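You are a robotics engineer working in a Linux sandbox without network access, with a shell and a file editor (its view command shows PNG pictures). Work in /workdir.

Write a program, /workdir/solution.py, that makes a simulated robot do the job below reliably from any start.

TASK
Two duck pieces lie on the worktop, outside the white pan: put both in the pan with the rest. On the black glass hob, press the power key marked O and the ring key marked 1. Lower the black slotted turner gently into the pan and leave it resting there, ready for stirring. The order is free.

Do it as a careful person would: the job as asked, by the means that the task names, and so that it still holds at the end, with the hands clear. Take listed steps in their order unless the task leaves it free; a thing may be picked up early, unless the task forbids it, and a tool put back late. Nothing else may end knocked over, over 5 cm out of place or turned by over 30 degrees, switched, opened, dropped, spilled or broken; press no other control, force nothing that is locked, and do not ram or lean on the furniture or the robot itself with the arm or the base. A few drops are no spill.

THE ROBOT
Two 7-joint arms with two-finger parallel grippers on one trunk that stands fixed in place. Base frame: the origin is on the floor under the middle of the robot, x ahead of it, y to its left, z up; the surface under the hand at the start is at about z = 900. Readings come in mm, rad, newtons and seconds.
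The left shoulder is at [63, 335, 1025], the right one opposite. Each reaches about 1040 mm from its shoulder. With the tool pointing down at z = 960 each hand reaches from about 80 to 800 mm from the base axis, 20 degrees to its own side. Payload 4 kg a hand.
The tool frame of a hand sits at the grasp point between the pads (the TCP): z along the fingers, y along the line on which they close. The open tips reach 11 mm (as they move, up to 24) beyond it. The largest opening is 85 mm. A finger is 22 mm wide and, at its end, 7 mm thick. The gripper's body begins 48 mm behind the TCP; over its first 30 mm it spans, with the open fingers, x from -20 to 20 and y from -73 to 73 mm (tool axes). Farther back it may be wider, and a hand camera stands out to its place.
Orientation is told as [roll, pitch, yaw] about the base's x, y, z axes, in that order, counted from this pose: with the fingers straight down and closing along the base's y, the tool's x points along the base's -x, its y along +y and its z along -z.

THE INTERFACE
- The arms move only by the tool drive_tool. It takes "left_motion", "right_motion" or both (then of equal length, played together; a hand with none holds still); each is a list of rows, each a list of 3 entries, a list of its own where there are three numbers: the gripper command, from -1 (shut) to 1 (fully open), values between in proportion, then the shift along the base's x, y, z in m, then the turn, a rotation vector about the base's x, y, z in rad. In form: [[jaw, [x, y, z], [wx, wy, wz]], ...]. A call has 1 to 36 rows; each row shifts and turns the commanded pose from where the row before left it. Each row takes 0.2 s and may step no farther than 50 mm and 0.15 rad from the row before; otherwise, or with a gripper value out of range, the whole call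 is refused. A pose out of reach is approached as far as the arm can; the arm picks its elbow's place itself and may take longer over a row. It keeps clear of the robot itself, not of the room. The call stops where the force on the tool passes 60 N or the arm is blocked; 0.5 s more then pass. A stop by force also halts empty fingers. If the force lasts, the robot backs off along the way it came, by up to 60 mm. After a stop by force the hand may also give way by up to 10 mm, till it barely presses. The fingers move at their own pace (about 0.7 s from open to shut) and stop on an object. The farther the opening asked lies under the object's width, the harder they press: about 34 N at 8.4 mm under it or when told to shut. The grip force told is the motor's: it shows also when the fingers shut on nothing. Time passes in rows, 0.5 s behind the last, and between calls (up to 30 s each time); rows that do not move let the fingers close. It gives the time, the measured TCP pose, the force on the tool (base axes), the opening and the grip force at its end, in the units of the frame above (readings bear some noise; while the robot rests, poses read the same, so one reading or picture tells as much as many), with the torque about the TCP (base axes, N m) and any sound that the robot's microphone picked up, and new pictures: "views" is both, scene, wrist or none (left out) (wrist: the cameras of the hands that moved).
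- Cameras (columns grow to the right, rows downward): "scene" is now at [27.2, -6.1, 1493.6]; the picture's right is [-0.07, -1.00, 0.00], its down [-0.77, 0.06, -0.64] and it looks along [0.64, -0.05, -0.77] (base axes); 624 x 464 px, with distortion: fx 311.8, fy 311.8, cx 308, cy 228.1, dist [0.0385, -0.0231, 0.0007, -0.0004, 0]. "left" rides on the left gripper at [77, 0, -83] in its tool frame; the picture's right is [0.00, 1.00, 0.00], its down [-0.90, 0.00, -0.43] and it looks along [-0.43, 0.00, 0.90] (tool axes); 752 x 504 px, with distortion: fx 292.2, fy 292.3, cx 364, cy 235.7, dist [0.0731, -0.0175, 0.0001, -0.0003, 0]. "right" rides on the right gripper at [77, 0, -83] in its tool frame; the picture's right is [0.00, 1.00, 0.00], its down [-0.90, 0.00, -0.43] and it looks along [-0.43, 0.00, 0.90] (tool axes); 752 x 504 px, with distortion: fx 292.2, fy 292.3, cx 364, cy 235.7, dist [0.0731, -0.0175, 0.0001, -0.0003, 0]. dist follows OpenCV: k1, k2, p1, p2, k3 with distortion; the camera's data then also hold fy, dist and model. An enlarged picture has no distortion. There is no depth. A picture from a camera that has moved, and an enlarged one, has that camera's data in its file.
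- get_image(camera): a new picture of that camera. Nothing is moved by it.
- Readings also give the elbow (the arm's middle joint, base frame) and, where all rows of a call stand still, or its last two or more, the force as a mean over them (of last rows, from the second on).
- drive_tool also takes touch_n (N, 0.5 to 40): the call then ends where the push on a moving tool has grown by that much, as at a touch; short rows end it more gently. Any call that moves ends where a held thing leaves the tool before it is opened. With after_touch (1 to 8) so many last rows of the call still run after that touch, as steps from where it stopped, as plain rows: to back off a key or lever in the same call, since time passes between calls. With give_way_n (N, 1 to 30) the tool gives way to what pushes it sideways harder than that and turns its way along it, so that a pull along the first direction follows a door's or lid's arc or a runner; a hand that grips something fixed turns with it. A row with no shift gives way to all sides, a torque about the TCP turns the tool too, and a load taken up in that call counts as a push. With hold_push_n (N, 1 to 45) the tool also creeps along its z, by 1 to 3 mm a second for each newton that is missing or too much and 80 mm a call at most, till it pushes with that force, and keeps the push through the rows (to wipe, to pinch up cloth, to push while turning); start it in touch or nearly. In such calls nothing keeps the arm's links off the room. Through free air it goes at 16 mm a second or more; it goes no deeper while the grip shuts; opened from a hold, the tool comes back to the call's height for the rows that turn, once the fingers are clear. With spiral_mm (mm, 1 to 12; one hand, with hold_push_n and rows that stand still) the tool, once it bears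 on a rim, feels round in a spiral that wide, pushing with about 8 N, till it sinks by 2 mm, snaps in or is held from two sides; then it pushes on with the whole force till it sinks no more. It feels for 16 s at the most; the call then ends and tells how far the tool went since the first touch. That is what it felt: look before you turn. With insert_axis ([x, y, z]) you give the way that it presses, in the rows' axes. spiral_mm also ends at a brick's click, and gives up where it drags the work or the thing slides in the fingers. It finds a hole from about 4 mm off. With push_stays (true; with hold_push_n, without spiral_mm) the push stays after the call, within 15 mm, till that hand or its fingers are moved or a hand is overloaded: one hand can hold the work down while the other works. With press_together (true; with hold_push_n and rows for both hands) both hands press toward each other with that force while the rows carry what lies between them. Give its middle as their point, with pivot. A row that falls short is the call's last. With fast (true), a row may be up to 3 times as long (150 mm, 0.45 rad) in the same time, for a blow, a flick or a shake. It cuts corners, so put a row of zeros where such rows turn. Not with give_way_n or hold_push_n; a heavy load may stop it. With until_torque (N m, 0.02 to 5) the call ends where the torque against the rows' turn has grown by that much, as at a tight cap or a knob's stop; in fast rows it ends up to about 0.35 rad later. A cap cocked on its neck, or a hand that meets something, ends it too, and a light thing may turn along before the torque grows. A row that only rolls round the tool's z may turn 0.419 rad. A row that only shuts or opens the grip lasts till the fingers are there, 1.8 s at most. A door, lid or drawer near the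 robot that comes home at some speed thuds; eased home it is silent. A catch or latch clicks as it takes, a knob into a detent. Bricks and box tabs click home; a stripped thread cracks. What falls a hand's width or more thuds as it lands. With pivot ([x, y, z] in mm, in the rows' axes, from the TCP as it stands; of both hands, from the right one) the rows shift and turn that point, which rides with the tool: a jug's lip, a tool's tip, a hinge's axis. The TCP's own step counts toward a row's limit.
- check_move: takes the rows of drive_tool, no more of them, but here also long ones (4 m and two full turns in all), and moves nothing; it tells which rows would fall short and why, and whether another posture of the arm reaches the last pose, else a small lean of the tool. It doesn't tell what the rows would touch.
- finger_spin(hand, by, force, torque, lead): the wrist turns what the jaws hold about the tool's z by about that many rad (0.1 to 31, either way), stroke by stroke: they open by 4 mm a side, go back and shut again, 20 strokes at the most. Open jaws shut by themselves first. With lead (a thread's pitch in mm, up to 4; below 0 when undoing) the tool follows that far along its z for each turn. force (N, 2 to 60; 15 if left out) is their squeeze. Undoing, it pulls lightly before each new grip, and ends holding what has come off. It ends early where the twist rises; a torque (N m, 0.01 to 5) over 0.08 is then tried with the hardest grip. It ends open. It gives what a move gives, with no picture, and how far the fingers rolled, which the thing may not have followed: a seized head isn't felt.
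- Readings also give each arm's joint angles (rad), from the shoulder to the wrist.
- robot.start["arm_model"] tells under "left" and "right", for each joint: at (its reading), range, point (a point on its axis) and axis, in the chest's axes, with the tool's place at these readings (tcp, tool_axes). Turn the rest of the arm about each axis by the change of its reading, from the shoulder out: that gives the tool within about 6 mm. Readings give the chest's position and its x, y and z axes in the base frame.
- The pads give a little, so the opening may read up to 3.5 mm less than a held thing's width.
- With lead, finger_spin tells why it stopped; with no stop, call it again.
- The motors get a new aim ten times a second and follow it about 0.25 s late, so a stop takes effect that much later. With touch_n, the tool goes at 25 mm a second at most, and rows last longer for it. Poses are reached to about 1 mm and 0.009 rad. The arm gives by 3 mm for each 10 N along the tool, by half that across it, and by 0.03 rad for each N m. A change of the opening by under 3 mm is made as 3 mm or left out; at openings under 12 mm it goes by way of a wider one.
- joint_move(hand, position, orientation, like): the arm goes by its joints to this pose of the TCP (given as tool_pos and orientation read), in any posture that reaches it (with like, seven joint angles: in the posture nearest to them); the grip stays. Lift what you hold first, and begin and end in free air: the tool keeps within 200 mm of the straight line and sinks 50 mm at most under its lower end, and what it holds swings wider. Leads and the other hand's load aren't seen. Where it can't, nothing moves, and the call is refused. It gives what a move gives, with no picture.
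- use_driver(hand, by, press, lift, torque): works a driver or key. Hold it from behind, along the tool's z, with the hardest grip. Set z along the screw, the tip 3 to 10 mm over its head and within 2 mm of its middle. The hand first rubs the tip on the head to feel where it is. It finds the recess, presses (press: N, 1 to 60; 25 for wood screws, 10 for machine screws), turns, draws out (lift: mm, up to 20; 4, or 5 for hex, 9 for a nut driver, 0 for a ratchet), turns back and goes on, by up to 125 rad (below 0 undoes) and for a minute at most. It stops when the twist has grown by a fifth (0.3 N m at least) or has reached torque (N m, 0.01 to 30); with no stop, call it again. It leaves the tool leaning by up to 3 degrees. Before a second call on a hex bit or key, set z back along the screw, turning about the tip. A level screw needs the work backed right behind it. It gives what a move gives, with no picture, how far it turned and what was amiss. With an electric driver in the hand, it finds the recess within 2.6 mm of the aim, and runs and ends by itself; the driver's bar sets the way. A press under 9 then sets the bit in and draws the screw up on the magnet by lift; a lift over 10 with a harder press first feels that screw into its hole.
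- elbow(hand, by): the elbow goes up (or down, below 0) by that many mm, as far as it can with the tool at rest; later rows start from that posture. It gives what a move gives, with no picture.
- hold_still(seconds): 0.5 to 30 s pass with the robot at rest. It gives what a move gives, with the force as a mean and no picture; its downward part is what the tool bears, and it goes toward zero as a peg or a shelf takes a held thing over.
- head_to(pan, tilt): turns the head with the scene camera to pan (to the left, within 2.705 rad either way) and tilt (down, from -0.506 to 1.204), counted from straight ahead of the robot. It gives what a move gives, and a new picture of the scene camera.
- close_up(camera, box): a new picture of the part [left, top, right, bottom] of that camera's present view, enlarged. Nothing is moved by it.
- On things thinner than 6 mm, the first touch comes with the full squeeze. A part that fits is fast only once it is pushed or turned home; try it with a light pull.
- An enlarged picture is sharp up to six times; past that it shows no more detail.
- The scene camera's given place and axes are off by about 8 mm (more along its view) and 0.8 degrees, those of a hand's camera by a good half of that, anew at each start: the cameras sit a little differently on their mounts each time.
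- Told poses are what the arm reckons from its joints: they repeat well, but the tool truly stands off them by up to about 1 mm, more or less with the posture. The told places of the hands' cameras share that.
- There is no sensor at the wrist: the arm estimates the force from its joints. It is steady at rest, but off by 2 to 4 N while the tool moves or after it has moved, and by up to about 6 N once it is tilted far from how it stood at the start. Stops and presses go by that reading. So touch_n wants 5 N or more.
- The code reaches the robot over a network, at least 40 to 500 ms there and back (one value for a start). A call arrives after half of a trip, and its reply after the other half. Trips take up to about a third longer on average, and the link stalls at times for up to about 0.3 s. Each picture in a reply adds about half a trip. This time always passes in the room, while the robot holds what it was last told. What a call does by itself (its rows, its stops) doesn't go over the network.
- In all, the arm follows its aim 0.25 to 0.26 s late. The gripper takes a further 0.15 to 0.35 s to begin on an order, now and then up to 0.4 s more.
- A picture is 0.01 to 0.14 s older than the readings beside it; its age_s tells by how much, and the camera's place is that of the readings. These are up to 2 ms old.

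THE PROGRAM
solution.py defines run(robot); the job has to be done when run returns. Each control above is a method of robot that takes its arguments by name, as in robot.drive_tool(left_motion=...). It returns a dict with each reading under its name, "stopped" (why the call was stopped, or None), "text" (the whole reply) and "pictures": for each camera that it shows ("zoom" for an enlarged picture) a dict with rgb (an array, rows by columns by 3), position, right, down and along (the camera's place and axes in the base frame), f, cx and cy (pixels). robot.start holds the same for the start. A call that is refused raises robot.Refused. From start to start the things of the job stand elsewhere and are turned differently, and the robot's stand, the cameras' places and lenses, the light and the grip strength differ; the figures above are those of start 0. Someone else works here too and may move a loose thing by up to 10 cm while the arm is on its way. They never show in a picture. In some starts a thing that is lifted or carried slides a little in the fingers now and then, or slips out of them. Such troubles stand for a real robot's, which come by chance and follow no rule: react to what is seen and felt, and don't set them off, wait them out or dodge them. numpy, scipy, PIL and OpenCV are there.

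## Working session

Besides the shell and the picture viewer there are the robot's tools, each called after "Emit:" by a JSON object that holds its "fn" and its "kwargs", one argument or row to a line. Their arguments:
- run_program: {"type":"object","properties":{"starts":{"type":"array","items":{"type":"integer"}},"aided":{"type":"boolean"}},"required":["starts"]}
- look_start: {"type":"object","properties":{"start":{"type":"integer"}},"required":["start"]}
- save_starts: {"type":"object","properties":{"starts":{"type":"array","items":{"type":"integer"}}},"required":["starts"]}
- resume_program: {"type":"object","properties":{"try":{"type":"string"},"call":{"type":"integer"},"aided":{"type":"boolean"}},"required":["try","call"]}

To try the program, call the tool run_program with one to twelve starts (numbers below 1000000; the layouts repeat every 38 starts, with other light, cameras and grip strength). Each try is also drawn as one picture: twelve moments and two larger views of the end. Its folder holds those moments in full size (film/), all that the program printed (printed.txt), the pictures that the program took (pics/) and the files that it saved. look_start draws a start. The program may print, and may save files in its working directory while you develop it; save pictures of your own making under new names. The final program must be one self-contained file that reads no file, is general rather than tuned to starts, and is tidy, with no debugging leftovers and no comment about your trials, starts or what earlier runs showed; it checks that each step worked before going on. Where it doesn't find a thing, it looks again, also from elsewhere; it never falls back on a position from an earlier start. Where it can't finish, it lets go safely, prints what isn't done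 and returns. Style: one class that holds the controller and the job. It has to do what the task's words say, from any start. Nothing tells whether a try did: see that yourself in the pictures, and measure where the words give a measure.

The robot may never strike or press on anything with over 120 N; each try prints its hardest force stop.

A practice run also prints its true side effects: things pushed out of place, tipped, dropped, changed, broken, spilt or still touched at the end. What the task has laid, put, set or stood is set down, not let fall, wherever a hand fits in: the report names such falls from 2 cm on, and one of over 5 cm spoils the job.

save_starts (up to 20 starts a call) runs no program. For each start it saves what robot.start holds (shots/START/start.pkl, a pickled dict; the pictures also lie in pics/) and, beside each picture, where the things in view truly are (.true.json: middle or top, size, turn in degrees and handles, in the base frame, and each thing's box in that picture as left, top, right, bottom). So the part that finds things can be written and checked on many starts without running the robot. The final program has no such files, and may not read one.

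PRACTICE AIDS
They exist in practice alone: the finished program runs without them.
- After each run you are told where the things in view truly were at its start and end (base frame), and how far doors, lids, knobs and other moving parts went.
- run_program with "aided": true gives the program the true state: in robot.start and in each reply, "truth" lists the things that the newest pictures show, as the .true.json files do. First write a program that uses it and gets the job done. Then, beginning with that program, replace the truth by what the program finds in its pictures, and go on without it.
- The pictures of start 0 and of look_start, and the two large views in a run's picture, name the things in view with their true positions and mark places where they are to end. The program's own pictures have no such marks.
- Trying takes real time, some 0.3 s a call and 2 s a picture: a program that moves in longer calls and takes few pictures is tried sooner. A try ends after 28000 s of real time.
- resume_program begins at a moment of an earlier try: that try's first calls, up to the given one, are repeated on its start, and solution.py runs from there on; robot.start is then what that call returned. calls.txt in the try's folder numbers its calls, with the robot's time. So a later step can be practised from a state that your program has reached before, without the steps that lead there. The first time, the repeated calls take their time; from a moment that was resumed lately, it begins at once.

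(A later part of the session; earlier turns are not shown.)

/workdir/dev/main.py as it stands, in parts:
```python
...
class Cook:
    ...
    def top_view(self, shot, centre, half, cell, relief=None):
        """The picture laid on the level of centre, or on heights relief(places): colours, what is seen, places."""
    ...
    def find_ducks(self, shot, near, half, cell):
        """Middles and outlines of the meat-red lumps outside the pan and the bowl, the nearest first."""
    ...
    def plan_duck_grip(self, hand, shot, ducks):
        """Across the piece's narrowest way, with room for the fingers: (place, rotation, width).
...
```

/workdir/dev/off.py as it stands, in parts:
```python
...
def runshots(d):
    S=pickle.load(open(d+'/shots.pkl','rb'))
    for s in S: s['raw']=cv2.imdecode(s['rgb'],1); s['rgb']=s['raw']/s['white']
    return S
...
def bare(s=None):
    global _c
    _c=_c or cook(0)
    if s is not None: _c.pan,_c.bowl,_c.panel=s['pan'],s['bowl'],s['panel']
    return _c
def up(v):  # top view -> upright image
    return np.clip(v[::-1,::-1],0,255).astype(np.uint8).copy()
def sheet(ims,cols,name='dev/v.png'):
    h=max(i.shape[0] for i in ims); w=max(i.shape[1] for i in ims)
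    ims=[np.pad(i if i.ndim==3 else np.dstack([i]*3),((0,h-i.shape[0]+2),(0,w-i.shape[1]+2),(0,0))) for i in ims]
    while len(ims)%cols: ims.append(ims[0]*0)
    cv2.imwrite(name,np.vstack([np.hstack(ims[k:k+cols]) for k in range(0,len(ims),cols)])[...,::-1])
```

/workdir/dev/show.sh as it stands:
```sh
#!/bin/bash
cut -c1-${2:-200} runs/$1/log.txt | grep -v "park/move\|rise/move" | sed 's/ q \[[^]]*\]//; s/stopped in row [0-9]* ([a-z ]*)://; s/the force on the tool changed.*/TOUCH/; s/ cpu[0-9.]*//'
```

Emit:
{"fn": "run_program", "kwargs": {
  "starts": [38,41,44,47,48,52,53,55,56,58,60,61],
  "aided": true
}}

```text
start 38: the program ran to its end; ended at 301 s after 152 calls; force stops 0; side effects: none; picture: runs/018_start38/film.png
truly, at the start (base frame, mm): duck piece middle [424.0, -65.0, 914.0], turned -74.0 degrees; shallow casserole pan middle [835.0, -158.0, 934.0], turned -90.0 degrees; duck piece middle [324.0, 19.0, 912.0], turned 102.0 degrees; hob power key middle [574.0, -40.0, 905.0], slid to -0.0 (shut 0.0, open 2.0); left zone key middle [574.0, -190.0, 905.0], slid to -0.0 (shut 0.0, open 2.0); slotted turner middle [733.0, 147.0, 916.0], turned 170.0 degrees; minus key middle [574.0, -85.0, 905.0], slid to -0.0 (shut 0.0, open 2.0); plus key middle [574.0, -125.0, 905.0], slid to -0.0 (shut 0.0, open 2.0); middle zone key middle [574.0, -245.0, 905.0], slid to -0.0 (shut 0.0, open 2.0); right zone key middle [574.0, -300.0, 905.0], slid to -0.0 (shut 0.0, open 2.0); steel mixing bowl middle [665.0, 350.0, 950.0], turned -90.0 degrees
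truly, at the end (base frame, mm): duck piece middle [814.0, -182.0, 923.0], turned -175.0 degrees; shallow casserole pan middle [835.0, -158.0, 934.0], turned -90.0 degrees; duck piece middle [863.0, -192.0, 924.0], turned 100.0 degrees; hob power key middle [574.0, -40.0, 905.0], slid to -0.0 (shut 0.0, open 2.0); left zone key middle [574.0, -190.0, 905.0], slid to -0.0 (shut 0.0, open 2.0); slotted turner middle [786.0, -170.0, 955.0], turned 13.0 degrees; measuring jug middle [650.0, 665.0, 972.0], turned -102.0 degrees; steel mixing bowl middle [665.0, 350.0, 950.0], turned -90.0 degrees; whisk middle [700.0, 520.0, 927.0], turned 178.0 degrees; wire skimmer middle [726.0, -612.0, 916.0], turned -114.0 degrees; right zone key middle [574.0, -300.0, 905.0], slid to -0.0 (shut 0.0, open 2.0); spoon rest middle [693.0, -375.0, 915.0], turned -89.0 degrees; kettle switch middle [789.0, 680.0, 938.0], turned to 0.0 degrees (shut 0.0, open 14.0); middle zone key middle [574.0, -245.0, 905.0], slid to -0.0 (shut 0.0, open 2.0); top pan drawer unit pan drawer middle [589.0, -400.0, 776.0], slid to 0.0 (shut 0.0, open 635.0)
truly, parts that move: hob power key slides from 0 (shut) to 2 (open) mm: -0 at the start, -0 to 1.4 on the way, -0 at the end; left zone key slides from 0 (shut) to 2 (open) mm: -0 at the start, -0 to 1.4 on the way, -0 at the end; minus key slides from 0 (shut) to 2 (open) mm: -0 at the start, -0 to -0 on the way, -0 at the end; plus key slides from 0 (shut) to 2 (open) mm: -0 at the start, -0 to -0 on the way, -0 at the end; middle zone key slides from 0 (shut) to 2 (open) mm: -0 at the start, -0 to -0 on the way, -0 at the end; right zone key slides from 0 (shut) to 2 (open) mm: -0 at the start, -0 to -0 on the way, -0 at the end; kettle switch turns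 from 0 (shut) to 14 (open) degrees: 0 at the start, 0 to 0 on the way, 0 at the end; top pan drawer unit pan drawer slides from 0 (shut) to 635 (open) mm: 0 at the start, 0 to 0 on the way, 0 at the end
Duck piece: it slipped out of the fingers
All done.

start 41: the program ran to its end; ended at 217 s after 113 calls; force stops 0; side effects: none; picture: runs/018_start41/film.png
truly, at the start (base frame, mm): duck piece middle [326.0, -200.0, 914.0], turned -34.0 degrees; shallow casserole pan middle [785.0, -158.0, 934.0], turned -90.0 degrees; duck piece middle [250.0, -244.0, 912.0], turned -105.0 degrees; hob power key middle [524.0, -40.0, 905.0], slid to -0.0 (shut 0.0, open 2.0); left zone key middle [524.0, -190.0, 905.0], slid to -0.0 (shut 0.0, open 2.0); slotted turner middle [658.0, 167.0, 916.0], turned -2.0 degrees; minus key middle [524.0, -85.0, 905.0], slid to -0.0 (shut 0.0, open 2.0); plus key middle [524.0, -125.0, 905.0], slid to -0.0 (shut 0.0, open 2.0); right zone key middle [524.0, -300.0, 905.0], slid to -0.0 (shut 0.0, open 2.0); middle zone key middle [524.0, -245.0, 905.0], slid to -0.0 (shut 0.0, open 2.0); duck piece middle [684.0, -94.0, 924.0], turned -90.0 degrees; duck piece middle [714.0, -55.0, 924.0], turned -90.0 degrees; duck piece middle [706.0, -91.0, 920.0], turned -90.0 degrees; duck piece middle [721.0, -82.0, 920.0], turned -90.0 degrees; duck piece middle [745.0, -46.0, 925.0], turned -90.0 degrees; duck piece middle [701.0, -155.0, 919.0], turned -90.0 degrees
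truly, at the end (base frame, mm): duck piece middle [805.0, -208.0, 923.0], turned 67.0 degrees; shallow casserole pan middle [785.0, -158.0, 934.0], turned -90.0 degrees; duck piece middle [770.0, -186.0, 922.0], turned -102.0 degrees; hob power key middle [524.0, -40.0, 905.0], slid to -0.0 (shut 0.0, open 2.0); left zone key middle [524.0, -190.0, 905.0], slid to -0.0 (shut 0.0, open 2.0); slotted turner middle [737.0, -173.0, 955.0], turned 15.0 degrees; measuring jug middle [600.0, 665.0, 972.0], turned -102.0 degrees; wire skimmer middle [676.0, -612.0, 916.0], turned -114.0 degrees; whisk middle [650.0, 520.0, 927.0], turned 178.0 degrees; steel mixing bowl middle [615.0, 350.0, 950.0], turned -90.0 degrees; spoon rest middle [643.0, -375.0, 915.0], turned -89.0 degrees; right zone key middle [524.0, -300.0, 905.0], slid to -0.0 (shut 0.0, open 2.0); kettle switch middle [739.0, 680.0, 938.0], turned to 0.0 degrees (shut 0.0, open 14.0); kettle lid middle [842.0, 639.0, 1115.0], turned to -0.0 degrees (shut 0.0, open 82.0); middle zone key middle [524.0, -245.0, 905.0], slid to -0.0 (shut 0.0, open 2.0); kettle middle [820.0, 621.0, 1014.0], turned -140.0 degrees
truly, parts that move: hob power key slides from 0 (shut) to 2 (open) mm: -0 at the start, -0 to 1.4 on the way, -0 at the end; left zone key slides from 0 (shut) to 2 (open) mm: -0 at the start, -0 to 1.4 on the way, -0 at the end; minus key slides from 0 (shut) to 2 (open) mm: -0 at the start, -0 to -0 on the way, -0 at the end; plus key slides from 0 (shut) to 2 (open) mm: -0 at the start, -0 to -0 on the way, -0 at the end; right zone key slides from 0 (shut) to 2 (open) mm: -0 at the start, -0 to -0 on the way, -0 at the end; middle zone key slides from 0 (shut) to 2 (open) mm: -0 at the start, -0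 to -0 on the way, -0 at the end; kettle switch turns from 0 (shut) to 14 (open) degrees: 0 at the start, 0 to 0 on the way, 0 at the end; top pan drawer unit pan drawer slides from 0 (shut) to 635 (open) mm: 0 at the start, 0 to 0 on the way, 0 at the end
All done.

start 44: the program ran to its end; ended at 234 s after 117 calls; force stops 0; side effects: none; picture: runs/018_start44/film.png
truly, at the start (base frame, mm): duck piece middle [275.0, -142.0, 914.0], turned -114.0 degrees; shallow casserole pan middle [786.0, -158.0, 934.0], turned -90.0 degrees; duck piece middle [302.0, 122.0, 912.0], turned -102.0 degrees; hob power key middle [524.0, -40.0, 905.0], slid to -0.0 (shut 0.0, open 2.0); left zone key middle [524.0, -190.0, 905.0], slid to -0.0 (shut 0.0, open 2.0); slotted turner middle [665.0, 96.0, 916.0], turned -7.0 degrees; middle zone key middle [524.0, -245.0, 905.0], slid to -0.0 (shut 0.0, open 2.0); right zone key middle [524.0, -300.0, 905.0], slid to -0.0 (shut 0.0, open 2.0); plus key middle [524.0, -125.0, 905.0], slid to -0.0 (shut 0.0, open 2.0); minus key middle [524.0, -85.0, 905.0], slid to -0.0 (shut 0.0, open 2.0); duck piece middle [680.0, -183.0, 921.0], turned -90.0 degrees; duck piece middle [695.0, -238.0, 921.0], turned -90.0 degrees; spoon rest middle [643.0, -375.0, 915.0], turned -89.0 degrees; duck piece middle [701.0, -154.0, 919.0], turned -90.0 degrees; duck piece middle [705.0, -201.0, 923.0], turned -90.0 degrees; duck piece middle [684.0, -93.0, 924.0], turned -90.0 degrees
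truly, at the end (base frame, mm): duck piece middle [813.0, -195.0, 928.0], turned 96.0 degrees; shallow casserole pan middle [786.0, -158.0, 934.0], turned -90.0 degrees; hob power key middle [524.0, -40.0, 905.0], slid to -0.0 (shut 0.0, open 2.0); left zone key middle [524.0, -190.0, 905.0], slid to -0.0 (shut 0.0, open 2.0); slotted turner middle [735.0, -172.0, 955.0], turned 14.0 degrees; measuring jug middle [600.0, 665.0, 972.0], turned -102.0 degrees; wire skimmer middle [677.0, -612.0, 916.0], turned -114.0 degrees; whisk middle [650.0, 520.0, 927.0], turned 178.0 degrees; steel mixing bowl middle [615.0, 350.0, 950.0], turned -90.0 degrees; spoon rest middle [643.0, -375.0, 915.0], turned -89.0 degrees; right zone key middle [524.0, -300.0, 905.0], slid to -0.0 (shut 0.0, open 2.0); kettle switch middle [739.0, 680.0, 938.0], turned to 0.0 degrees (shut 0.0, open 14.0); kettle lid middle [841.0, 639.0, 1115.0], turned to -0.0 degrees (shut 0.0, open 82.0); middle zone key middle [524.0, -245.0, 905.0], slid to -0.0 (shut 0.0, open 2.0); kettle middle [820.0, 621.0, 1014.0], turned -140.0 degrees; top pan drawer unit pan drawer middle [539.0, -400.0, 776.0], slid to 0.0 (shut 0.0, open 635.0)
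truly, parts that move: hob power key slides from 0 (shut) to 2 (open) mm: -0 at the start, -0 to 1.4 on the way, -0 at the end; left zone key slides from 0 (shut) to 2 (open) mm: -0 at the start, -0 to 1.4 on the way, -0 at the end; middle zone key slides from 0 (shut) to 2 (open) mm: -0 at the start, -0 to -0 on the way, -0 at the end; right zone key slides from 0 (shut) to 2 (open) mm: -0 at the start, -0 to -0 on the way, -0 at the end; plus key slides from 0 (shut) to 2 (open) mm: -0 at the start, -0 to -0 on the way, -0 at the end; minus key slides from 0 (shut) to 2 (open) mm: -0 at the start, -0 to -0 on the way, -0 at the end; kettle switch turns from 0 (shut) to 14 (open) degrees: 0 at the start, 0 to 0 on the way, 0 at the end; kettle lid turns from 0 (shut) to 82 (open) degrees: -0 at the start, -0 to -0 on the way, -0 at the end
All done.

start 47: the program ran to its end; ended at 290 s after 129 calls; force stops 0; side effects: none; picture: runs/018_start47/film.png
truly, at the start (base frame, mm): duck piece middle [296.0, -130.0, 914.0], turned 124.0 degrees; shallow casserole pan middle [785.0, -158.0, 934.0], turned -90.0 degrees; duck piece middle [494.0, 16.0, 912.0], turned 72.0 degrees; hob power key middle [524.0, -40.0, 905.0], slid to -0.0 (shut 0.0, open 2.0); left zone key middle [524.0, -190.0, 905.0], slid to -0.0 (shut 0.0, open 2.0); slotted turner middle [640.0, 130.0, 916.0], turned 12.0 degrees; middle zone key middle [524.0, -245.0, 905.0], slid to -0.0 (shut 0.0, open 2.0); right zone key middle [524.0, -300.0, 905.0], slid to -0.0 (shut 0.0, open 2.0); plus key middle [524.0, -125.0, 905.0], slid to -0.0 (shut 0.0, open 2.0); minus key middle [524.0, -85.0, 905.0], slid to -0.0 (shut 0.0, open 2.0); spoon rest middle [643.0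, -375.0, 915.0], turned -89.0 degrees; duck piece middle [680.0, -184.0, 921.0], turned -90.0 degrees; duck piece middle [695.0, -238.0, 921.0], turned -90.0 degrees; steel mixing bowl middle [615.0, 350.0, 950.0], turned -90.0 degrees; duck piece middle [705.0, -201.0, 923.0], turned -90.0 degrees; duck piece middle [701.0, -155.0, 919.0], turned -90.0 degrees
truly, at the end (base frame, mm): duck piece middle [811.0, -190.0, 926.0], turned 96.0 degrees; shallow casserole pan middle [785.0, -158.0, 934.0], turned -90.0 degrees; duck piece middle [767.0, -180.0, 924.0], turned 102.0 degrees; hob power key middle [524.0, -40.0, 905.0], slid to -0.0 (shut 0.0, open 2.0); left zone key middle [524.0, -190.0, 905.0], slid to -0.0 (shut 0.0, open 2.0); slotted turner middle [737.0, -165.0, 954.0], turned 15.0 degrees; measuring jug middle [600.0, 665.0, 972.0], turned -102.0 degrees; wire skimmer middle [676.0, -612.0, 916.0], turned -114.0 degrees; whisk middle [650.0, 520.0, 927.0], turned 178.0 degrees; steel mixing bowl middle [615.0, 350.0, 950.0], turned -90.0 degrees; spoon rest middle [643.0, -375.0, 915.0], turned -89.0 degrees; right zone key middle [524.0, -300.0, 905.0], slid to -0.0 (shut 0.0, open 2.0); kettle switch middle [739.0, 680.0, 938.0], turned to 0.0 degrees (shut 0.0, open 14.0); kettle lid middle [842.0, 639.0, 1115.0], turned to -0.0 degrees (shut 0.0, open 82.0); middle zone key middle [524.0, -245.0, 905.0], slid to -0.0 (shut 0.0, open 2.0); kettle middle [820.0, 621.0, 1014.0], turned -140.0 degrees
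truly, parts that move: hob power key slides from 0 (shut) to 2 (open) mm: -0 at the start, -0 to 1.5 on the way, -0 at the end; left zone key slides from 0 (shut) to 2 (open) mm: -0 at the start, -0 to 1.5 on the way, -0 at the end; middle zone key slides from 0 (shut) to 2 (open) mm: -0 at the start, -0 to -0 on the way, -0 at the end; right zone key slides from 0 (shut) to 2 (open) mm: -0 at the start, -0 to -0 on the way, -0 at the end; plus key slides from 0 (shut) to 2 (open) mm: -0 at the start, -0 to -0 on the way, -0 at the end; minus key slides from 0 (shut) to 2 (open) mm: -0 at the start, -0 to -0 on the way, -0 at the end; kettle switch turns from 0 (shut) to 14 (open) degrees: 0 at the start, 0 to 0 on the way, 0 at the end; kettle lid turns from 0 (shut) to 82 (open) degrees: -0 at the start, -0 to -0 on the way, -0 at the end
Duck piece: it slipped out of the fingers
All done.

start 48: the program ran to its end; ended at 295 s after 138 calls; force stops 0; side effects: none; picture: runs/018_start48/film.png
truly, at the start (base frame, mm): duck piece middle [472.0, 304.0, 914.0], turned -122.0 degrees; shallow casserole pan middle [835.0, -108.0, 934.0], turned -90.0 degrees; duck piece middle [391.0, -273.0, 912.0], turned 118.0 degrees; hob power key middle [574.0, 10.0, 905.0], slid to -0.0 (shut 0.0, open 2.0); left zone key middle [574.0, -140.0, 905.0], slid to -0.0 (shut 0.0, open 2.0); slotted turner middle [804.0, 157.0, 916.0], turned -175.0 degrees; middle zone key middle [574.0, -195.0, 905.0], slid to -0.0 (shut 0.0, open 2.0); right zone key middle [574.0, -250.0, 905.0], slid to -0.0 (shut 0.0, open 2.0); plus key middle [574.0, -75.0, 905.0], slid to -0.0 (shut 0.0, open 2.0); minus key middle [574.0, -35.0, 905.0], slid to -0.0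 (shut 0.0, open 2.0)
truly, at the end (base frame, mm): duck piece middle [810.0, -135.0, 924.0], turned -129.0 degrees; shallow casserole pan middle [835.0, -108.0, 934.0], turned -90.0 degrees; duck piece middle [862.0, -144.0, 924.0], turned 118.0 degrees; hob power key middle [574.0, 10.0, 905.0], slid to -0.0 (shut 0.0, open 2.0); left zone key middle [574.0, -140.0, 905.0], slid to -0.0 (shut 0.0, open 2.0); slotted turner middle [792.0, -123.0, 954.0], turned 16.0 degrees; measuring jug middle [650.0, 715.0, 972.0], turned -102.0 degrees; steel mixing bowl middle [665.0, 400.0, 950.0], turned -90.0 degrees; whisk middle [700.0, 570.0, 927.0], turned 178.0 degrees; wire skimmer middle [726.0, -562.0, 916.0], turned -114.0 degrees; right zone key middle [574.0, -250.0, 905.0], slid to -0.0 (shut 0.0, open 2.0); spoon rest middle [693.0, -325.0, 915.0], turned -89.0 degrees; trivet middle [650.0, -850.0, 909.0], turned -90.0 degrees; kettle switch middle [789.0, 730.0, 938.0], turned to 0.0 degrees (shut 0.0, open 14.0)
truly, parts that move: hob power key slides from 0 (shut) to 2 (open) mm: -0 at the start, -0 to 1.4 on the way, -0 at the end; left zone key slides from 0 (shut) to 2 (open) mm: -0 at the start, -0 to 1.4 on the way, -0 at the end; middle zone key slides from 0 (shut) to 2 (open) mm: -0 at the start, -0 to -0 on the way, -0 at the end; right zone key slides from 0 (shut) to 2 (open) mm: -0 at the start, -0 to -0 on the way, -0 at the end; plus key slides from 0 (shut) to 2 (open) mm: -0 at the start, -0 to -0 on the way, -0 at the end; minus key slides from 0 (shut) to 2 (open) mm: -0 at the start, -0 to -0 on the way, -0 at the end; kettle switch turns from 0 (shut) to 14 (open) degrees: 0 at the start, 0 to 0 on the way, 0 at the end; top drawer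 unit drawer slides from 0 (shut) to 635 (open) mm: 0 at the start, 0 to 0 on the way, 0 at the end
All done.

start 52: the program ran to its end; ended at 332 s after 144 calls; force stops 0; side effects: none; picture: runs/018_start52/film.png
truly, at the start (base frame, mm): duck piece middle [267.0, 287.0, 914.0], turned 146.0 degrees; shallow casserole pan middle [786.0, -108.0, 934.0], turned -90.0 degrees; duck piece middle [473.0, -237.0, 912.0], turned 66.0 degrees; hob power key middle [524.0, 10.0, 905.0], slid to -0.0 (shut 0.0, open 2.0); left zone key middle [524.0, -140.0, 905.0], slid to -0.0 (shut 0.0, open 2.0); slotted turner middle [703.0, 202.0, 916.0], turned 179.0 degrees; right zone key middle [524.0, -250.0, 905.0], slid to -0.0 (shut 0.0, open 2.0); middle zone key middle [524.0, -195.0, 905.0], slid to -0.0 (shut 0.0, open 2.0); plus key middle [524.0, -75.0, 905.0], slid to -0.0 (shut 0.0, open 2.0); minus key middle [524.0, -35.0, 905.0], slid to -0.0 (shut 0.0, open 2.0); spoon rest middle [643.0, -325.0, 915.0], turned -89.0 degrees; duck piece middle [680.0, -133.0, 921.0], turned -90.0 degrees; duck piece middle [695.0, -188.0, 921.0], turned -90.0 degrees; duck piece middle [705.0, -151.0, 923.0], turned -90.0 degrees; duck piece middle [719.0, -205.0, 924.0], turned -90.0 degrees; duck piece middle [701.0, -104.0, 919.0], turned -90.0 degrees
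truly, at the end (base frame, mm): duck piece middle [806.0, -143.0, 926.0], turned 76.0 degrees; shallow casserole pan middle [786.0, -108.0, 934.0], turned -90.0 degrees; hob power key middle [524.0, 10.0, 905.0], slid to -0.0 (shut 0.0, open 2.0); left zone key middle [524.0, -140.0, 905.0], slid to -0.0 (shut 0.0, open 2.0); slotted turner middle [738.0, -119.0, 955.0], turned 17.0 degrees; measuring jug middle [600.0, 715.0, 972.0], turned -102.0 degrees; steel mixing bowl middle [615.0, 400.0, 950.0], turned -90.0 degrees; whisk middle [650.0, 570.0, 927.0], turned 178.0 degrees; wire skimmer middle [677.0, -562.0, 916.0], turned -114.0 degrees; spoon rest middle [643.0, -325.0, 915.0], turned -89.0 degrees; kettle switch middle [739.0, 730.0, 938.0], turned to 0.0 degrees (shut 0.0, open 14.0); trivet middle [600.0, -850.0, 909.0], turned -90.0 degrees; right zone key middle [524.0, -250.0, 905.0], slid to -0.0 (shut 0.0, open 2.0); kettle lid middle [841.0, 689.0, 1115.0], turned to -0.0 degrees (shut 0.0, open 82.0); kettle middle [820.0, 671.0, 1014.0], turned -140.0 degrees; top drawer unit drawer middle [540.0, 350.0, 777.0], slid to 0.0 (shut 0.0, open 635.0)
truly, parts that move: hob power key slides from 0 (shut) to 2 (open) mm: -0 at the start, -0 to 1.5 on the way, -0 at the end; left zone key slides from 0 (shut) to 2 (open) mm: -0 at the start, -0 to 1.5 on the way, -0 at the end; right zone key slides from 0 (shut) to 2 (open) mm: -0 at the start, -0 to -0 on the way, -0 at the end; middle zone key slides from 0 (shut) to 2 (open) mm: -0 at the start, -0 to -0 on the way, -0 at the end; plus key slides from 0 (shut) to 2 (open) mm: -0 at the start, -0 to -0 on the way, -0 at the end; minus key slides from 0 (shut) to 2 (open) mm: -0 at the start, -0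 to -0 on the way, -0 at the end; kettle switch turns from 0 (shut) to 14 (open) degrees: 0 at the start, 0 to 0 on the way, 0 at the end; kettle lid turns from 0 (shut) to 82 (open) degrees: -0 at the start, -0 to -0 on the way, -0 at the end
Turner: the fingers shut at 0 mm
All done.

start 53: the program ran to its end; ended at 211 s after 113 calls; force stops 0; side effects: none; picture: runs/018_start53/film.png
truly, at the start (base frame, mm): duck piece middle [291.0, -22.0, 914.0], turned 65.0 degrees; shallow casserole pan middle [785.0, -208.0, 934.0], turned -90.0 degrees; duck piece middle [441.0, -302.0, 912.0], turned -108.0 degrees; hob power key middle [524.0, -90.0, 905.0], slid to -0.0 (shut 0.0, open 2.0); left zone key middle [524.0, -240.0, 905.0], slid to -0.0 (shut 0.0, open 2.0); slotted turner middle [658.0, 117.0, 916.0], turned -2.0 degrees; minus key middle [524.0, -135.0, 905.0], slid to -0.0 (shut 0.0, open 2.0); plus key middle [524.0, -175.0, 905.0], slid to -0.0 (shut 0.0, open 2.0); steel mixing bowl middle [615.0, 300.0, 950.0], turned -90.0 degrees; middle zone key middle [524.0, -295.0, 905.0], slid to -0.0 (shut 0.0, open 2.0); duck piece middle [713.0, -105.0, 924.0], turned -90.0 degrees; right zone key middle [524.0, -350.0, 905.0], slid to -0.0 (shut 0.0, open 2.0); duck piece middle [684.0, -144.0, 924.0], turned -90.0 degrees; duck piece middle [706.0, -141.0, 920.0], turned -90.0 degrees; duck piece middle [745.0, -96.0, 925.0], turned -90.0 degrees; duck piece middle [721.0, -132.0, 920.0], turned -90.0 degrees
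truly, at the end (base frame, mm): duck piece middle [764.0, -239.0, 924.0], turned 40.0 degrees; shallow casserole pan middle [785.0, -208.0, 934.0], turned -90.0 degrees; duck piece middle [810.0, -242.0, 924.0], turned -139.0 degrees; hob power key middle [524.0, -90.0, 905.0], slid to -0.0 (shut 0.0, open 2.0); left zone key middle [524.0, -240.0, 905.0], slid to -0.0 (shut 0.0, open 2.0); slotted turner middle [741.0, -214.0, 954.0], turned 11.0 degrees; measuring jug middle [600.0, 615.0, 972.0], turned -102.0 degrees; right zone key middle [524.0, -350.0, 905.0], slid to -0.0 (shut 0.0, open 2.0); wire skimmer middle [676.0, -662.0, 916.0], turned -114.0 degrees; whisk middle [650.0, 470.0, 927.0], turned 178.0 degrees; spoon rest middle [643.0, -425.0, 915.0], turned -89.0 degrees; kettle switch middle [739.0, 630.0, 938.0], turned to 0.0 degrees (shut 0.0, open 14.0); steel mixing bowl middle [615.0, 300.0, 950.0], turned -90.0 degrees; middle zone key middle [524.0, -295.0, 905.0], slid to -0.0 (shut 0.0, open 2.0); kettle lid middle [842.0, 589.0, 1115.0], turned to -0.0 degrees (shut 0.0, open 82.0); top pan drawer unit pan drawer middle [539.0, -450.0, 776.0], slid to 0.0 (shut 0.0, open 635.0)
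truly, parts that move: hob power key slides from 0 (shut) to 2 (open) mm: -0 at the start, -0 to 1.3 on the way, -0 at the end; left zone key slides from 0 (shut) to 2 (open) mm: -0 at the start, -0 to 1.5 on the way, -0 at the end; minus key slides from 0 (shut) to 2 (open) mm: -0 at the start, -0 to -0 on the way, -0 at the end; plus key slides from 0 (shut) to 2 (open) mm: -0 at the start, -0 to -0 on the way, -0 at the end; middle zone key slides from 0 (shut) to 2 (open) mm: -0 at the start, -0 to -0 on the way, -0 at the end; right zone key slides from 0 (shut) to 2 (open) mm: -0 at the start, -0 to -0 on the way, -0 at the end; kettle switch turns from 0 (shut) to 14 (open) degrees: 0 at the start, 0 to 0 on the way, 0 at the end; kettle lid turns from 0 (shut) to 82 (open) degrees: -0 at the start, -0 to -0 on the way, -0 at the end
All done.

start 55: the program ran to its end; ended at 218 s after 114 calls; force stops 0; side effects: none; picture: runs/018_start55/film.png
truly, at the start (base frame, mm): duck piece middle [446.0, 172.0, 914.0], turned 165.0 degrees; shallow casserole pan middle [785.0, -108.0, 934.0], turned -90.0 degrees; duck piece middle [396.0, -3.0, 912.0], turned -103.0 degrees; hob power key middle [524.0, 10.0, 905.0], slid to -0.0 (shut 0.0, open 2.0); left zone key middle [524.0, -140.0, 905.0], slid to -0.0 (shut 0.0, open 2.0); slotted turner middle [658.0, 217.0, 916.0], turned -2.0 degrees; minus key middle [524.0, -35.0, 905.0], slid to -0.0 (shut 0.0, open 2.0); middle zone key middle [524.0, -195.0, 905.0], slid to -0.0 (shut 0.0, open 2.0); plus key middle [524.0, -75.0, 905.0], slid to -0.0 (shut 0.0, open 2.0); right zone key middle [524.0, -250.0, 905.0], slid to -0.0 (shut 0.0, open 2.0); duck piece middle [680.0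, -134.0, 921.0], turned -90.0 degrees; duck piece middle [684.0, -44.0, 924.0], turned -90.0 degrees
truly, at the end (base frame, mm): duck piece middle [827.0, -129.0, 930.0], turned 100.0 degrees; shallow casserole pan middle [785.0, -108.0, 934.0], turned -90.0 degrees; duck piece middle [752.0, -142.0, 929.0], turned -140.0 degrees; hob power key middle [524.0, 10.0, 905.0], slid to -0.0 (shut 0.0, open 2.0); left zone key middle [524.0, -140.0, 905.0], slid to -0.0 (shut 0.0, open 2.0); slotted turner middle [737.0, -120.0, 956.0], turned 18.0 degrees; measuring jug middle [600.0, 715.0, 972.0], turned -102.0 degrees; steel mixing bowl middle [615.0, 400.0, 950.0], turned -90.0 degrees; whisk middle [650.0, 570.0, 927.0], turned 178.0 degrees; wire skimmer middle [676.0, -562.0, 916.0], turned -114.0 degrees; spoon rest middle [643.0, -325.0, 915.0], turned -89.0 degrees; kettle switch middle [739.0, 730.0, 938.0], turned to 0.0 degrees (shut 0.0, open 14.0); right zone key middle [524.0, -250.0, 905.0], slid to -0.0 (shut 0.0, open 2.0); trivet middle [600.0, -850.0, 909.0], turned -90.0 degrees; kettle lid middle [842.0, 689.0, 1115.0], turned to -0.0 degrees (shut 0.0, open 82.0); kettle middle [820.0, 671.0, 1014.0], turned -140.0 degrees
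truly, parts that move: hob power key slides from 0 (shut) to 2 (open) mm: -0 at the start, -0 to 1.4 on the way, -0 at the end; left zone key slides from 0 (shut) to 2 (open) mm: -0 at the start, -0 to 1.4 on the way, -0 at the end; minus key slides from 0 (shut) to 2 (open) mm: -0 at the start, -0 to -0 on the way, -0 at the end; middle zone key slides from 0 (shut) to 2 (open) mm: -0 at the start, -0 to -0 on the way, -0 at the end; plus key slides from 0 (shut) to 2 (open) mm: -0 at the start, -0 to -0 on the way, -0 at the end; right zone key slides from 0 (shut) to 2 (open) mm: -0 at the start, -0 to -0 on the way, -0 at the end; kettle switch turns from 0 (shut) to 14 (open) degrees: 0 at the start, 0 to 0 on the way, 0 at the end; kettle lid turns from 0 (shut) to 82 (open) degrees: -0 at the start, -0 to -0 on the way, -0 at the end
All done.

start 56: the program ran to its end; ended at 274 s after 132 calls; force stops 0; side effects: none; picture: runs/018_start56/film.png
truly, at the start (base frame, mm): duck piece middle [372.0, -46.0, 914.0], turned 170.0 degrees; shallow casserole pan middle [835.0, -158.0, 934.0], turned -90.0 degrees; duck piece middle [387.0, -124.0, 912.0], turned 84.0 degrees; hob power key middle [574.0, -40.0, 905.0], slid to -0.0 (shut 0.0, open 2.0); left zone key middle [574.0, -190.0, 905.0], slid to -0.0 (shut 0.0, open 2.0); slotted turner middle [762.0, 148.0, 916.0], turned 167.0 degrees; minus key middle [574.0, -85.0, 905.0], slid to -0.0 (shut 0.0, open 2.0); plus key middle [574.0, -125.0, 905.0], slid to -0.0 (shut 0.0, open 2.0); middle zone key middle [574.0, -245.0, 905.0], slid to -0.0 (shut 0.0, open 2.0); right zone key middle [574.0, -300.0, 905.0], slid to -0.0 (shut 0.0, open 2.0); steel mixing bowl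 middle [665.0, 350.0, 950.0], turned -90.0 degrees
truly, at the end (base frame, mm): duck piece middle [799.0, -208.0, 931.0], turned -166.0 degrees; shallow casserole pan middle [835.0, -158.0, 934.0], turned -90.0 degrees; duck piece middle [809.0, -169.0, 924.0], turned 85.0 degrees; left zone key middle [574.0, -190.0, 905.0], slid to -0.0 (shut 0.0, open 2.0); slotted turner middle [792.0, -174.0, 954.0], turned 12.0 degrees; measuring jug middle [650.0, 665.0, 972.0], turned -102.0 degrees; steel mixing bowl middle [665.0, 350.0, 950.0], turned -90.0 degrees; wire skimmer middle [726.0, -612.0, 916.0], turned -114.0 degrees; whisk middle [700.0, 520.0, 927.0], turned 178.0 degrees; right zone key middle [574.0, -300.0, 905.0], slid to -0.0 (shut 0.0, open 2.0); spoon rest middle [693.0, -375.0, 915.0], turned -89.0 degrees; kettle switch middle [789.0, 680.0, 938.0], turned to 0.0 degrees (shut 0.0, open 14.0); middle zone key middle [574.0, -245.0, 905.0], slid to -0.0 (shut 0.0, open 2.0); top pan drawer unit pan drawer middle [589.0, -400.0, 776.0], slid to 0.0 (shut 0.0, open 635.0)
truly, parts that move: hob power key slides from 0 (shut) to 2 (open) mm: -0 at the start, -0 to 1.1 on the way, -0 at the end; left zone key slides from 0 (shut) to 2 (open) mm: -0 at the start, -0 to 1.4 on the way, -0 at the end; minus key slides from 0 (shut) to 2 (open) mm: -0 at the start, -0 to -0 on the way, -0 at the end; plus key slides from 0 (shut) to 2 (open) mm: -0 at the start, -0 to -0 on the way, -0 at the end; middle zone key slides from 0 (shut) to 2 (open) mm: -0 at the start, -0 to -0 on the way, -0 at the end; right zone key slides from 0 (shut) to 2 (open) mm: -0 at the start, -0 to -0 on the way, -0 at the end; kettle switch turns from 0 (shut) to 14 (open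) degrees: 0 at the start, 0 to 0 on the way, 0 at the end; top pan drawer unit pan drawer slides from 0 (shut) to 635 (open) mm: 0 at the start, 0 to 0 on the way, 0 at the end
All done.

start 58: the program ran to its end; ended at 274 s after 129 calls; force stops 0; side effects: none; picture: runs/018_start58/film.png
truly, at the start (base frame, mm): duck piece middle [348.0, 46.0, 914.0], turned -73.0 degrees; shallow casserole pan middle [785.0, -108.0, 934.0], turned -90.0 degrees; duck piece middle [338.0, -288.0, 912.0], turned -69.0 degrees; hob power key middle [524.0, 10.0, 905.0], slid to -0.0 (shut 0.0, open 2.0); left zone key middle [524.0, -140.0, 905.0], slid to -0.0 (shut 0.0, open 2.0); slotted turner middle [687.0, 218.0, 916.0], turned -178.0 degrees; minus key middle [524.0, -35.0, 905.0], slid to -0.0 (shut 0.0, open 2.0); middle zone key middle [524.0, -195.0, 905.0], slid to -0.0 (shut 0.0, open 2.0); plus key middle [524.0, -75.0, 905.0], slid to -0.0 (shut 0.0, open 2.0); right zone key middle [524.0, -250.0, 905.0], slid to -0.0 (shut 0.0, open 2.0); steel mixing bowl middle [615.0, 400.0, 950.0], turned -90.0 degrees; duck piece middle [684.0, -44.0, 924.0], turned -90.0 degrees; duck piece middle [680.0, -134.0, 921.0], turned -90.0 degrees; duck piece middle [714.0, -5.0, 924.0], turned -90.0 degrees
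truly, at the end (base frame, mm): duck piece middle [754.0, -138.0, 927.0], turned -58.0 degrees; shallow casserole pan middle [785.0, -108.0, 934.0], turned -90.0 degrees; duck piece middle [823.0, -138.0, 924.0], turned -91.0 degrees; hob power key middle [524.0, 10.0, 905.0], slid to -0.0 (shut 0.0, open 2.0); left zone key middle [524.0, -140.0, 905.0], slid to -0.0 (shut 0.0, open 2.0); slotted turner middle [742.0, -121.0, 954.0], turned 17.0 degrees; measuring jug middle [600.0, 715.0, 972.0], turned -102.0 degrees; steel mixing bowl middle [615.0, 400.0, 950.0], turned -90.0 degrees; whisk middle [650.0, 570.0, 927.0], turned 178.0 degrees; wire skimmer middle [676.0, -562.0, 916.0], turned -114.0 degrees; spoon rest middle [643.0, -325.0, 915.0], turned -89.0 degrees; kettle switch middle [739.0, 730.0, 938.0], turned to 0.0 degrees (shut 0.0, open 14.0); right zone key middle [524.0, -250.0, 905.0], slid to -0.0 (shut 0.0, open 2.0); trivet middle [600.0, -850.0, 909.0], turned -90.0 degrees; kettle lid middle [842.0, 689.0, 1115.0], turned to -0.0 degrees (shut 0.0, open 82.0); kettle middle [820.0, 671.0, 1014.0], turned -140.0 degrees
truly, parts that move: hob power key slides from 0 (shut) to 2 (open) mm: -0 at the start, -0 to 1.4 on the way, -0 at the end; left zone key slides from 0 (shut) to 2 (open) mm: -0 at the start, -0 to 1.5 on the way, -0 at the end; minus key slides from 0 (shut) to 2 (open) mm: -0 at the start, -0 to -0 on the way, -0 at the end; middle zone key slides from 0 (shut) to 2 (open) mm: -0 at the start, -0 to -0 on the way, -0 at the end; plus key slides from 0 (shut) to 2 (open) mm: -0 at the start, -0 to -0 on the way, -0 at the end; right zone key slides from 0 (shut) to 2 (open) mm: -0 at the start, -0 to -0 on the way, -0 at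 the end; kettle switch turns from 0 (shut) to 14 (open) degrees: 0 at the start, 0 to 0 on the way, 0 at the end; kettle lid turns from 0 (shut) to 82 (open) degrees: -0 at the start, -0 to -0 on the way, -0 at the end
All done.

start 60: the program ran to its end; ended at 211 s after 112 calls; force stops 0; side effects: none; picture: runs/018_start60/film.png
truly, at the start (base frame, mm): duck piece middle [385.0, 74.0, 914.0], turned -81.0 degrees; shallow casserole pan middle [785.0, -208.0, 934.0], turned -90.0 degrees; duck piece middle [250.0, -127.0, 912.0], turned 89.0 degrees; hob power key middle [524.0, -90.0, 905.0], slid to -0.0 (shut 0.0, open 2.0); left zone key middle [524.0, -240.0, 905.0], slid to -0.0 (shut 0.0, open 2.0); slotted turner middle [695.0, 104.0, 916.0], turned 17.0 degrees; middle zone key middle [524.0, -295.0, 905.0], slid to -0.0 (shut 0.0, open 2.0); plus key middle [524.0, -175.0, 905.0], slid to -0.0 (shut 0.0, open 2.0); right zone key middle [524.0, -350.0, 905.0], slid to -0.0 (shut 0.0, open 2.0); minus key middle [524.0, -135.0, 905.0], slid to -0.0 (shut 0.0, open 2.0); duck piece middle [680.0, -234.0, 921.0], turned -90.0 degrees; duck piece middle [695.0, -288.0, 921.0], turned -90.0 degrees; duck piece middle [684.0, -144.0, 924.0], turned -90.0 degrees; duck piece middle [701.0, -205.0, 919.0], turned -90.0 degrees; duck piece middle [705.0, -251.0, 923.0], turned -90.0 degrees; steel mixing bowl middle [615.0, 300.0, 950.0], turned -90.0 degrees
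truly, at the end (base frame, mm): duck piece middle [756.0, -231.0, 924.0], turned -148.0 degrees; shallow casserole pan middle [785.0, -208.0, 934.0], turned -90.0 degrees; duck piece middle [806.0, -244.0, 924.0], turned 103.0 degrees; hob power key middle [524.0, -90.0, 905.0], slid to -0.0 (shut 0.0, open 2.0); left zone key middle [524.0, -240.0, 905.0], slid to -0.0 (shut 0.0, open 2.0); slotted turner middle [737.0, -214.0, 954.0], turned 10.0 degrees; measuring jug middle [600.0, 615.0, 972.0], turned -102.0 degrees; right zone key middle [524.0, -350.0, 905.0], slid to -0.0 (shut 0.0, open 2.0); wire skimmer middle [676.0, -662.0, 916.0], turned -114.0 degrees; whisk middle [650.0, 470.0, 927.0], turned 178.0 degrees; spoon rest middle [643.0, -425.0, 915.0], turned -89.0 degrees; kettle switch middle [739.0, 630.0, 938.0], turned to 0.0 degrees (shut 0.0, open 14.0); steel mixing bowl middle [615.0, 300.0, 950.0], turned -90.0 degrees; middle zone key middle [524.0, -295.0, 905.0], slid to -0.0 (shut 0.0, open 2.0); kettle lid middle [842.0, 589.0, 1115.0], turned to -0.0 degrees (shut 0.0, open 82.0); top pan drawer unit pan drawer middle [539.0, -450.0, 776.0], slid to 0.0 (shut 0.0, open 635.0)
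truly, parts that move: hob power key slides from 0 (shut) to 2 (open) mm: -0 at the start, -0 to 1.3 on the way, -0 at the end; left zone key slides from 0 (shut) to 2 (open) mm: -0 at the start, -0 to 1.5 on the way, -0 at the end; middle zone key slides from 0 (shut) to 2 (open) mm: -0 at the start, -0 to -0 on the way, -0 at the end; plus key slides from 0 (shut) to 2 (open) mm: -0 at the start, -0 to -0 on the way, -0 at the end; right zone key slides from 0 (shut) to 2 (open) mm: -0 at the start, -0 to -0 on the way, -0 at the end; minus key slides from 0 (shut) to 2 (open) mm: -0 at the start, -0 to -0 on the way, -0 at the end; kettle switch turns from 0 (shut) to 14 (open) degrees: 0 at the start, 0 to 0 on the way, 0 at the end; kettle lid turns from 0 (shut) to 82 (open) degrees: -0 at the start, -0 to -0 on the way, -0 at the end
All done.

start 61: the program ran to its end; ended at 261 s after 135 calls; force stops 0; side effects: none; picture: runs/018_start61/film.png
truly, at the start (base frame, mm): duck piece middle [400.0, 145.0, 914.0], turned 137.0 degrees; shallow casserole pan middle [785.0, -108.0, 934.0], turned -90.0 degrees; duck piece middle [268.0, -104.0, 912.0], turned -117.0 degrees; hob power key middle [524.0, 10.0, 905.0], slid to -0.0 (shut 0.0, open 2.0); left zone key middle [524.0, -140.0, 905.0], slid to -0.0 (shut 0.0, open 2.0); slotted turner middle [695.0, 203.0, 916.0], turned 176.0 degrees; minus key middle [524.0, -35.0, 905.0], slid to -0.0 (shut 0.0, open 2.0); plus key middle [524.0, -75.0, 905.0], slid to -0.0 (shut 0.0, open 2.0); middle zone key middle [524.0, -195.0, 905.0], slid to -0.0 (shut 0.0, open 2.0); right zone key middle [524.0, -250.0, 905.0], slid to -0.0 (shut 0.0, open 2.0); duck piece middle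 [684.0, -44.0, 924.0], turned -90.0 degrees; steel mixing bowl middle [615.0, 400.0, 950.0], turned -90.0 degrees; duck piece middle [714.0, -5.0, 924.0], turned -90.0 degrees; duck piece middle [706.0, -41.0, 920.0], turned -90.0 degrees
truly, at the end (base frame, mm): duck piece middle [763.0, -141.0, 924.0], turned 40.0 degrees; shallow casserole pan middle [785.0, -108.0, 934.0], turned -90.0 degrees; duck piece middle [820.0, -133.0, 916.0], turned -51.0 degrees; hob power key middle [524.0, 10.0, 905.0], slid to -0.0 (shut 0.0, open 2.0); left zone key middle [524.0, -140.0, 905.0], slid to -0.0 (shut 0.0, open 2.0); slotted turner middle [739.0, -121.0, 955.0], turned 19.0 degrees; measuring jug middle [600.0, 715.0, 972.0], turned -102.0 degrees; steel mixing bowl middle [615.0, 400.0, 950.0], turned -90.0 degrees; whisk middle [650.0, 570.0, 927.0], turned 178.0 degrees; wire skimmer middle [676.0, -562.0, 916.0], turned -114.0 degrees; spoon rest middle [643.0, -325.0, 915.0], turned -89.0 degrees; kettle switch middle [739.0, 730.0, 938.0], turned to 0.0 degrees (shut 0.0, open 14.0); right zone key middle [524.0, -250.0, 905.0], slid to -0.0 (shut 0.0, open 2.0); trivet middle [600.0, -850.0, 909.0], turned -90.0 degrees; kettle lid middle [842.0, 689.0, 1115.0], turned to -0.0 degrees (shut 0.0, open 82.0); kettle middle [820.0, 671.0, 1014.0], turned -140.0 degrees
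truly, parts that move: hob power key slides from 0 (shut) to 2 (open) mm: -0 at the start, -0 to 1.5 on the way, -0 at the end; left zone key slides from 0 (shut) to 2 (open) mm: -0 at the start, -0 to 1.2 on the way, -0 at the end; minus key slides from 0 (shut) to 2 (open) mm: -0 at the start, -0 to -0 on the way, -0 at the end; plus key slides from 0 (shut) to 2 (open) mm: -0 at the start, -0 to -0 on the way, -0 at the end; middle zone key slides from 0 (shut) to 2 (open) mm: -0 at the start, -0 to -0 on the way, -0 at the end; right zone key slides from 0 (shut) to 2 (open) mm: -0 at the start, -0 to -0 on the way, -0 at the end; kettle switch turns from 0 (shut) to 14 (open) degrees: 0 at the start, 0 to 0 on the way, 0 at the end; kettle lid turns from 0 (shut) to 82 (open) degrees: -0 at the start, -0 to -0 on the way, -0 at the end
All done.
```

```bash
cd /workdir; for s in 44 52; do echo == $s; grep "TRUE duck pi 31" runs/018_start$s/log.txt | tail -1; grep "TRUE duck pi 36" runs/018_start$s/log.txt | tail -1; grep "map_pan" runs/018_start$s/log.txt | cut -c1-30| tr '\n' ' '; done; for s in 38 47; do echo; echo == $s; dev/show.sh 018_start$s 140 | grep -B7 -A3 "PRINT Duck"; grep "left the" runs/018_start$s/log.txt | grep -v close_l | sed 's/ q \[[^]]*\]//' | cut -c1-130; done; echo == 52;  dev/show.sh 018_start52 140 | grep -B6 "PRINT Turner"
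```

```text
== 44
      TRUE duck pi 31.0 [762.0, -192.0, 922.0] 118.0 0 [910.0, 935.0]
      TRUE duck pi 36.0 [813.0, -195.0, 928.0] 96.0 91 [908.0, 948.0]
   map_pan () -> 0 cpu0.3    map_pan () -> 1240 cpu0.3    map_pan () -> 804 cpu0.2 == 52
      TRUE duck pi 31.0 [759.0, -139.0, 922.0] 83.0 0 [910.0, 935.0]
      TRUE duck pi 36.0 [806.0, -143.0, 926.0] 76.0 5 [909.0, 942.0]
   map_pan () -> 0 cpu0.3    map_pan () -> 876 cpu0.3    map_pan () -> 496 cpu0.3 
== 38
24 51s rt50 r close_lightly/set_opening 2 [424.0, -67.4, 924.4] F [-0.1, -0.4, -0.2] w 22.0 g 0.0  
      TRUE duck pi 36.0 [422.0, -64.0, 914.0] -75.0 0 [900.0, 929.0]
25 52s rt52 r close_lightly/set_opening 2 [423.9, -67.4, 924.4] F [-0.2, -0.3, -0.1] w 21.1 g 0.1  
      TRUE duck pi 36.0 [421.0, -63.0, 914.0] -75.0 0 [900.0, 929.0]
26 54s rt54 r close_lightly/set_opening 2 [423.9, -67.4, 924.4] F [-0.2, -0.2, -0.1] w 20.0 g 8.7  
      TRUE duck pi 36.0 [421.0, -63.0, 914.0] -73.0 0 [900.0, 929.0]
      TRUE duck pi 36.0 [450.0, -83.0, 913.0] -92.0 91 [893.0, 934.0]
PRINT Duck piece: it slipped out of the fingers
      TRUE duck pi 36.0 [450.0, -81.0, 913.0] -92.0 91 [894.0, 932.0]
30 62s rt61 r joint_move [449.3, -560.6, 1159.9] 
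   find_ducks (shot6) -> (([442,-87,914] ~) ([320,11,914] ~))
27 55s rt56 r rise/move 6 [424.1, -67.4, 1004.1] F [0.4, -0.8, 0.8] w 19.2 g 0.1 stopped in row 6 (right hand): the held thing lef

== 47
15 42s rt41 r pick_duck/move 10 [496.9, 19.5, 1010.2] F [-1.3, -0.8, -0.9] w 60.5 g 0.1  
   find_ducks (shot5) -> (([497,15,914] ~))
17 44s rt44 r reach_down/move 5 [497.3, 15.2, 959.3] F [-0.3, -1.3, -0.6] w 60.5 g 0.1  
18 50s rt49 r reach_down/lower 22 [497.5, 14.8, 926.6] F [-0.4, -1.9, 0.0] w 60.5 g 0.0  
19 51s rt50 r reach_down/lower 2 [497.6, 14.8, 924.3] F [-0.1, -1.6, -0.1] w 60.5 g 0.1  
20 53s rt52 r close_lightly/set_opening 1 [495.9, 12.1, 926.7] F [-5.8, -6.8, 4.0] w 40.0 g 4.1  
      TRUE duck pi 31.0 [494.0, 15.0, 912.0] 72.0 0 [900.0, 925.0]
PRINT Duck piece: it slipped out of the fingers
24 62s rt59 r joint_move [450.0, -560.2, 1159.6] 
   find_ducks (shot6) -> (([480,11,914] ~) ([288,-132,914] ~))
26 67s rt65 r look_down/move 17 [461.1, -4.0, 1060.8] F [-0.1, -0.6, -0.6] w 84.8 g 0.1  
== 52
74 165s rt727 l pick_turner/move 3 [752.3, 199.2, 1025.2] F [1.0, -0.9, 1.6] w 48.3 g 0.1  
75 167s rt730 l reach_down/move 6 [751.5, 199.4, 961.4] F [0.0, -0.8, -1.0] w 48.3 g 0.0  
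      TRUE slotted 336.0 [712.0, 253.0, 916.0] 177.0 0 [900.0, 932.0]
76 173s rt740 l reach_down/lower 22 [751.4, 199.4, 928.4] F [0.7, -0.5, 0.6] w 48.3 g 0.1  
77 174s rt743 l reach_down/lower 2 [751.6, 199.3, 926.6] F [0.9, -0.3, 1.3] w 48.3 g 0.1  
78 176s rt746 l pick_turner/set_opening 1 [751.6, 199.3, 926.6] F [0.9, -0.3, 1.5] w 0.0 g 19.2  
PRINT Turner: the fingers shut at 0 mm
```

```bash
cd /workdir; dev/show.sh 018_start47 130 | grep "plan_duck_grip\|close_lightly" | head -14; cat > dev/t13.py <<'E'
from off import *
S=runshots('runs/018_start47'); ims=[]
for i in (4,7):
    s=S[i]; c=bare(s); D=c.find_ducks(s,np.array([494,16,913.]),(160,160),1); c.failed_grips=[]
    p,R,w=c.plan_duck_grip('right',s,D); ctr=D[0][0]
    v,seen,pl=c.top_view(s,ctr,(90,90),0.5); im=up(v)
    px=lambda q:np.round(180-(np.array(q)[:,:2]-ctr[:2])[:,::-1]*2).astype(np.int32)
    for sg in (-1,1):
        o=(w+30)/2
        cv2.polylines(im,[px([p+R@[x,sg*y,23] for x,y in ((-11,o),(11,o),(11,o+7),(-11,o+7))])],True,(0,255,0))
    ims.append(im)
sheet(ims,2)
E
python3 dev/t13.py
```

```text
   plan_duck_grip (right shot4) -> ([498,19,924] R(-16,-0,0) 29.92)
20 53s rt52 r close_lightly/set_opening 1 [495.9, 12.1, 926.7] F [-5.8, -6.8, 4.0] w 40.0 g 4.1 q [0.9, 0.7, 0.4, 1.3, -0.3, 1.2, 
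   plan_duck_grip (right shot7) -> ([498,19,924] R(-36,-0,0) 31.06)
33 82s rt81 r close_lightly/set_opening 1 [495.1, 13.5, 925.0] F [-0.5, -0.5, -0.1] w 40.0 g 0.0 q [0.9, 0.7, 0.5, 1.3, -0.3, 1.2,
34 83s rt82 r close_lightly/set_opening 2 [495.1, 13.5, 925.0] F [-0.5, -0.4, 0.0] w 38.0 g 0.1 q [0.9, 0.7, 0.5, 1.3, -0.3, 1.2, 
35 85s rt83 r close_lightly/set_opening 2 [495.1, 13.4, 925.0] F [-0.5, -0.5, 0.0] w 37.2 g 0.1 q [0.9, 0.7, 0.5, 1.3, -0.3, 1.2, 
36 87s rt86 r close_lightly/set_opening 2 [495.1, 13.4, 925.0] F [-0.5, -0.4, 0.0] w 35.2 g 0.0 q [0.9, 0.7, 0.5, 1.3, -0.3, 1.2, 
37 89s rt87 r close_lightly/set_opening 2 [495.1, 13.4, 925.0] F [-0.5, -0.4, 0.0] w 34.5 g 0.0 q [0.9, 0.7, 0.5, 1.3, -0.3, 1.2, 
38 91s rt89 r close_lightly/set_opening 2 [495.1, 13.4, 925.0] F [-0.5, -0.4, 0.0] w 32.5 g 0.0 q [0.9, 0.7, 0.5, 1.3, -0.3, 1.2, 
39 93s rt91 r close_lightly/set_opening 2 [495.1, 13.4, 925.0] F [-0.4, -0.4, 0.1] w 31.2 g 1.5 q [0.9, 0.7, 0.5, 1.3, -0.3, 1.2, 
40 95s rt93 r close_lightly/set_opening 2 [495.1, 13.5, 925.1] F [-0.3, -0.3, 0.2] w 30.8 g 4.5 q [0.9, 0.7, 0.5, 1.3, -0.3, 1.2, 
   plan_duck_grip (right shot12) -> ([297,-127,924] R(91,-0,0) 22.86)
62 143s rt623 r close_lightly/set_opening 1 [294.9, -126.9, 924.3] F [0.2, -1.0, -1.2] w 32.5 g 0.0 q [0.7, 0.2, -0.1, 2.1, 0.0, 0
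63 145s rt626 r close_lightly/set_opening 2 [294.9, -126.9, 924.3] F [0.4, -1.1, -1.2] w 30.5 g 0.1 q [0.7, 0.2, -0.1, 2.1, 0.0, 0
```

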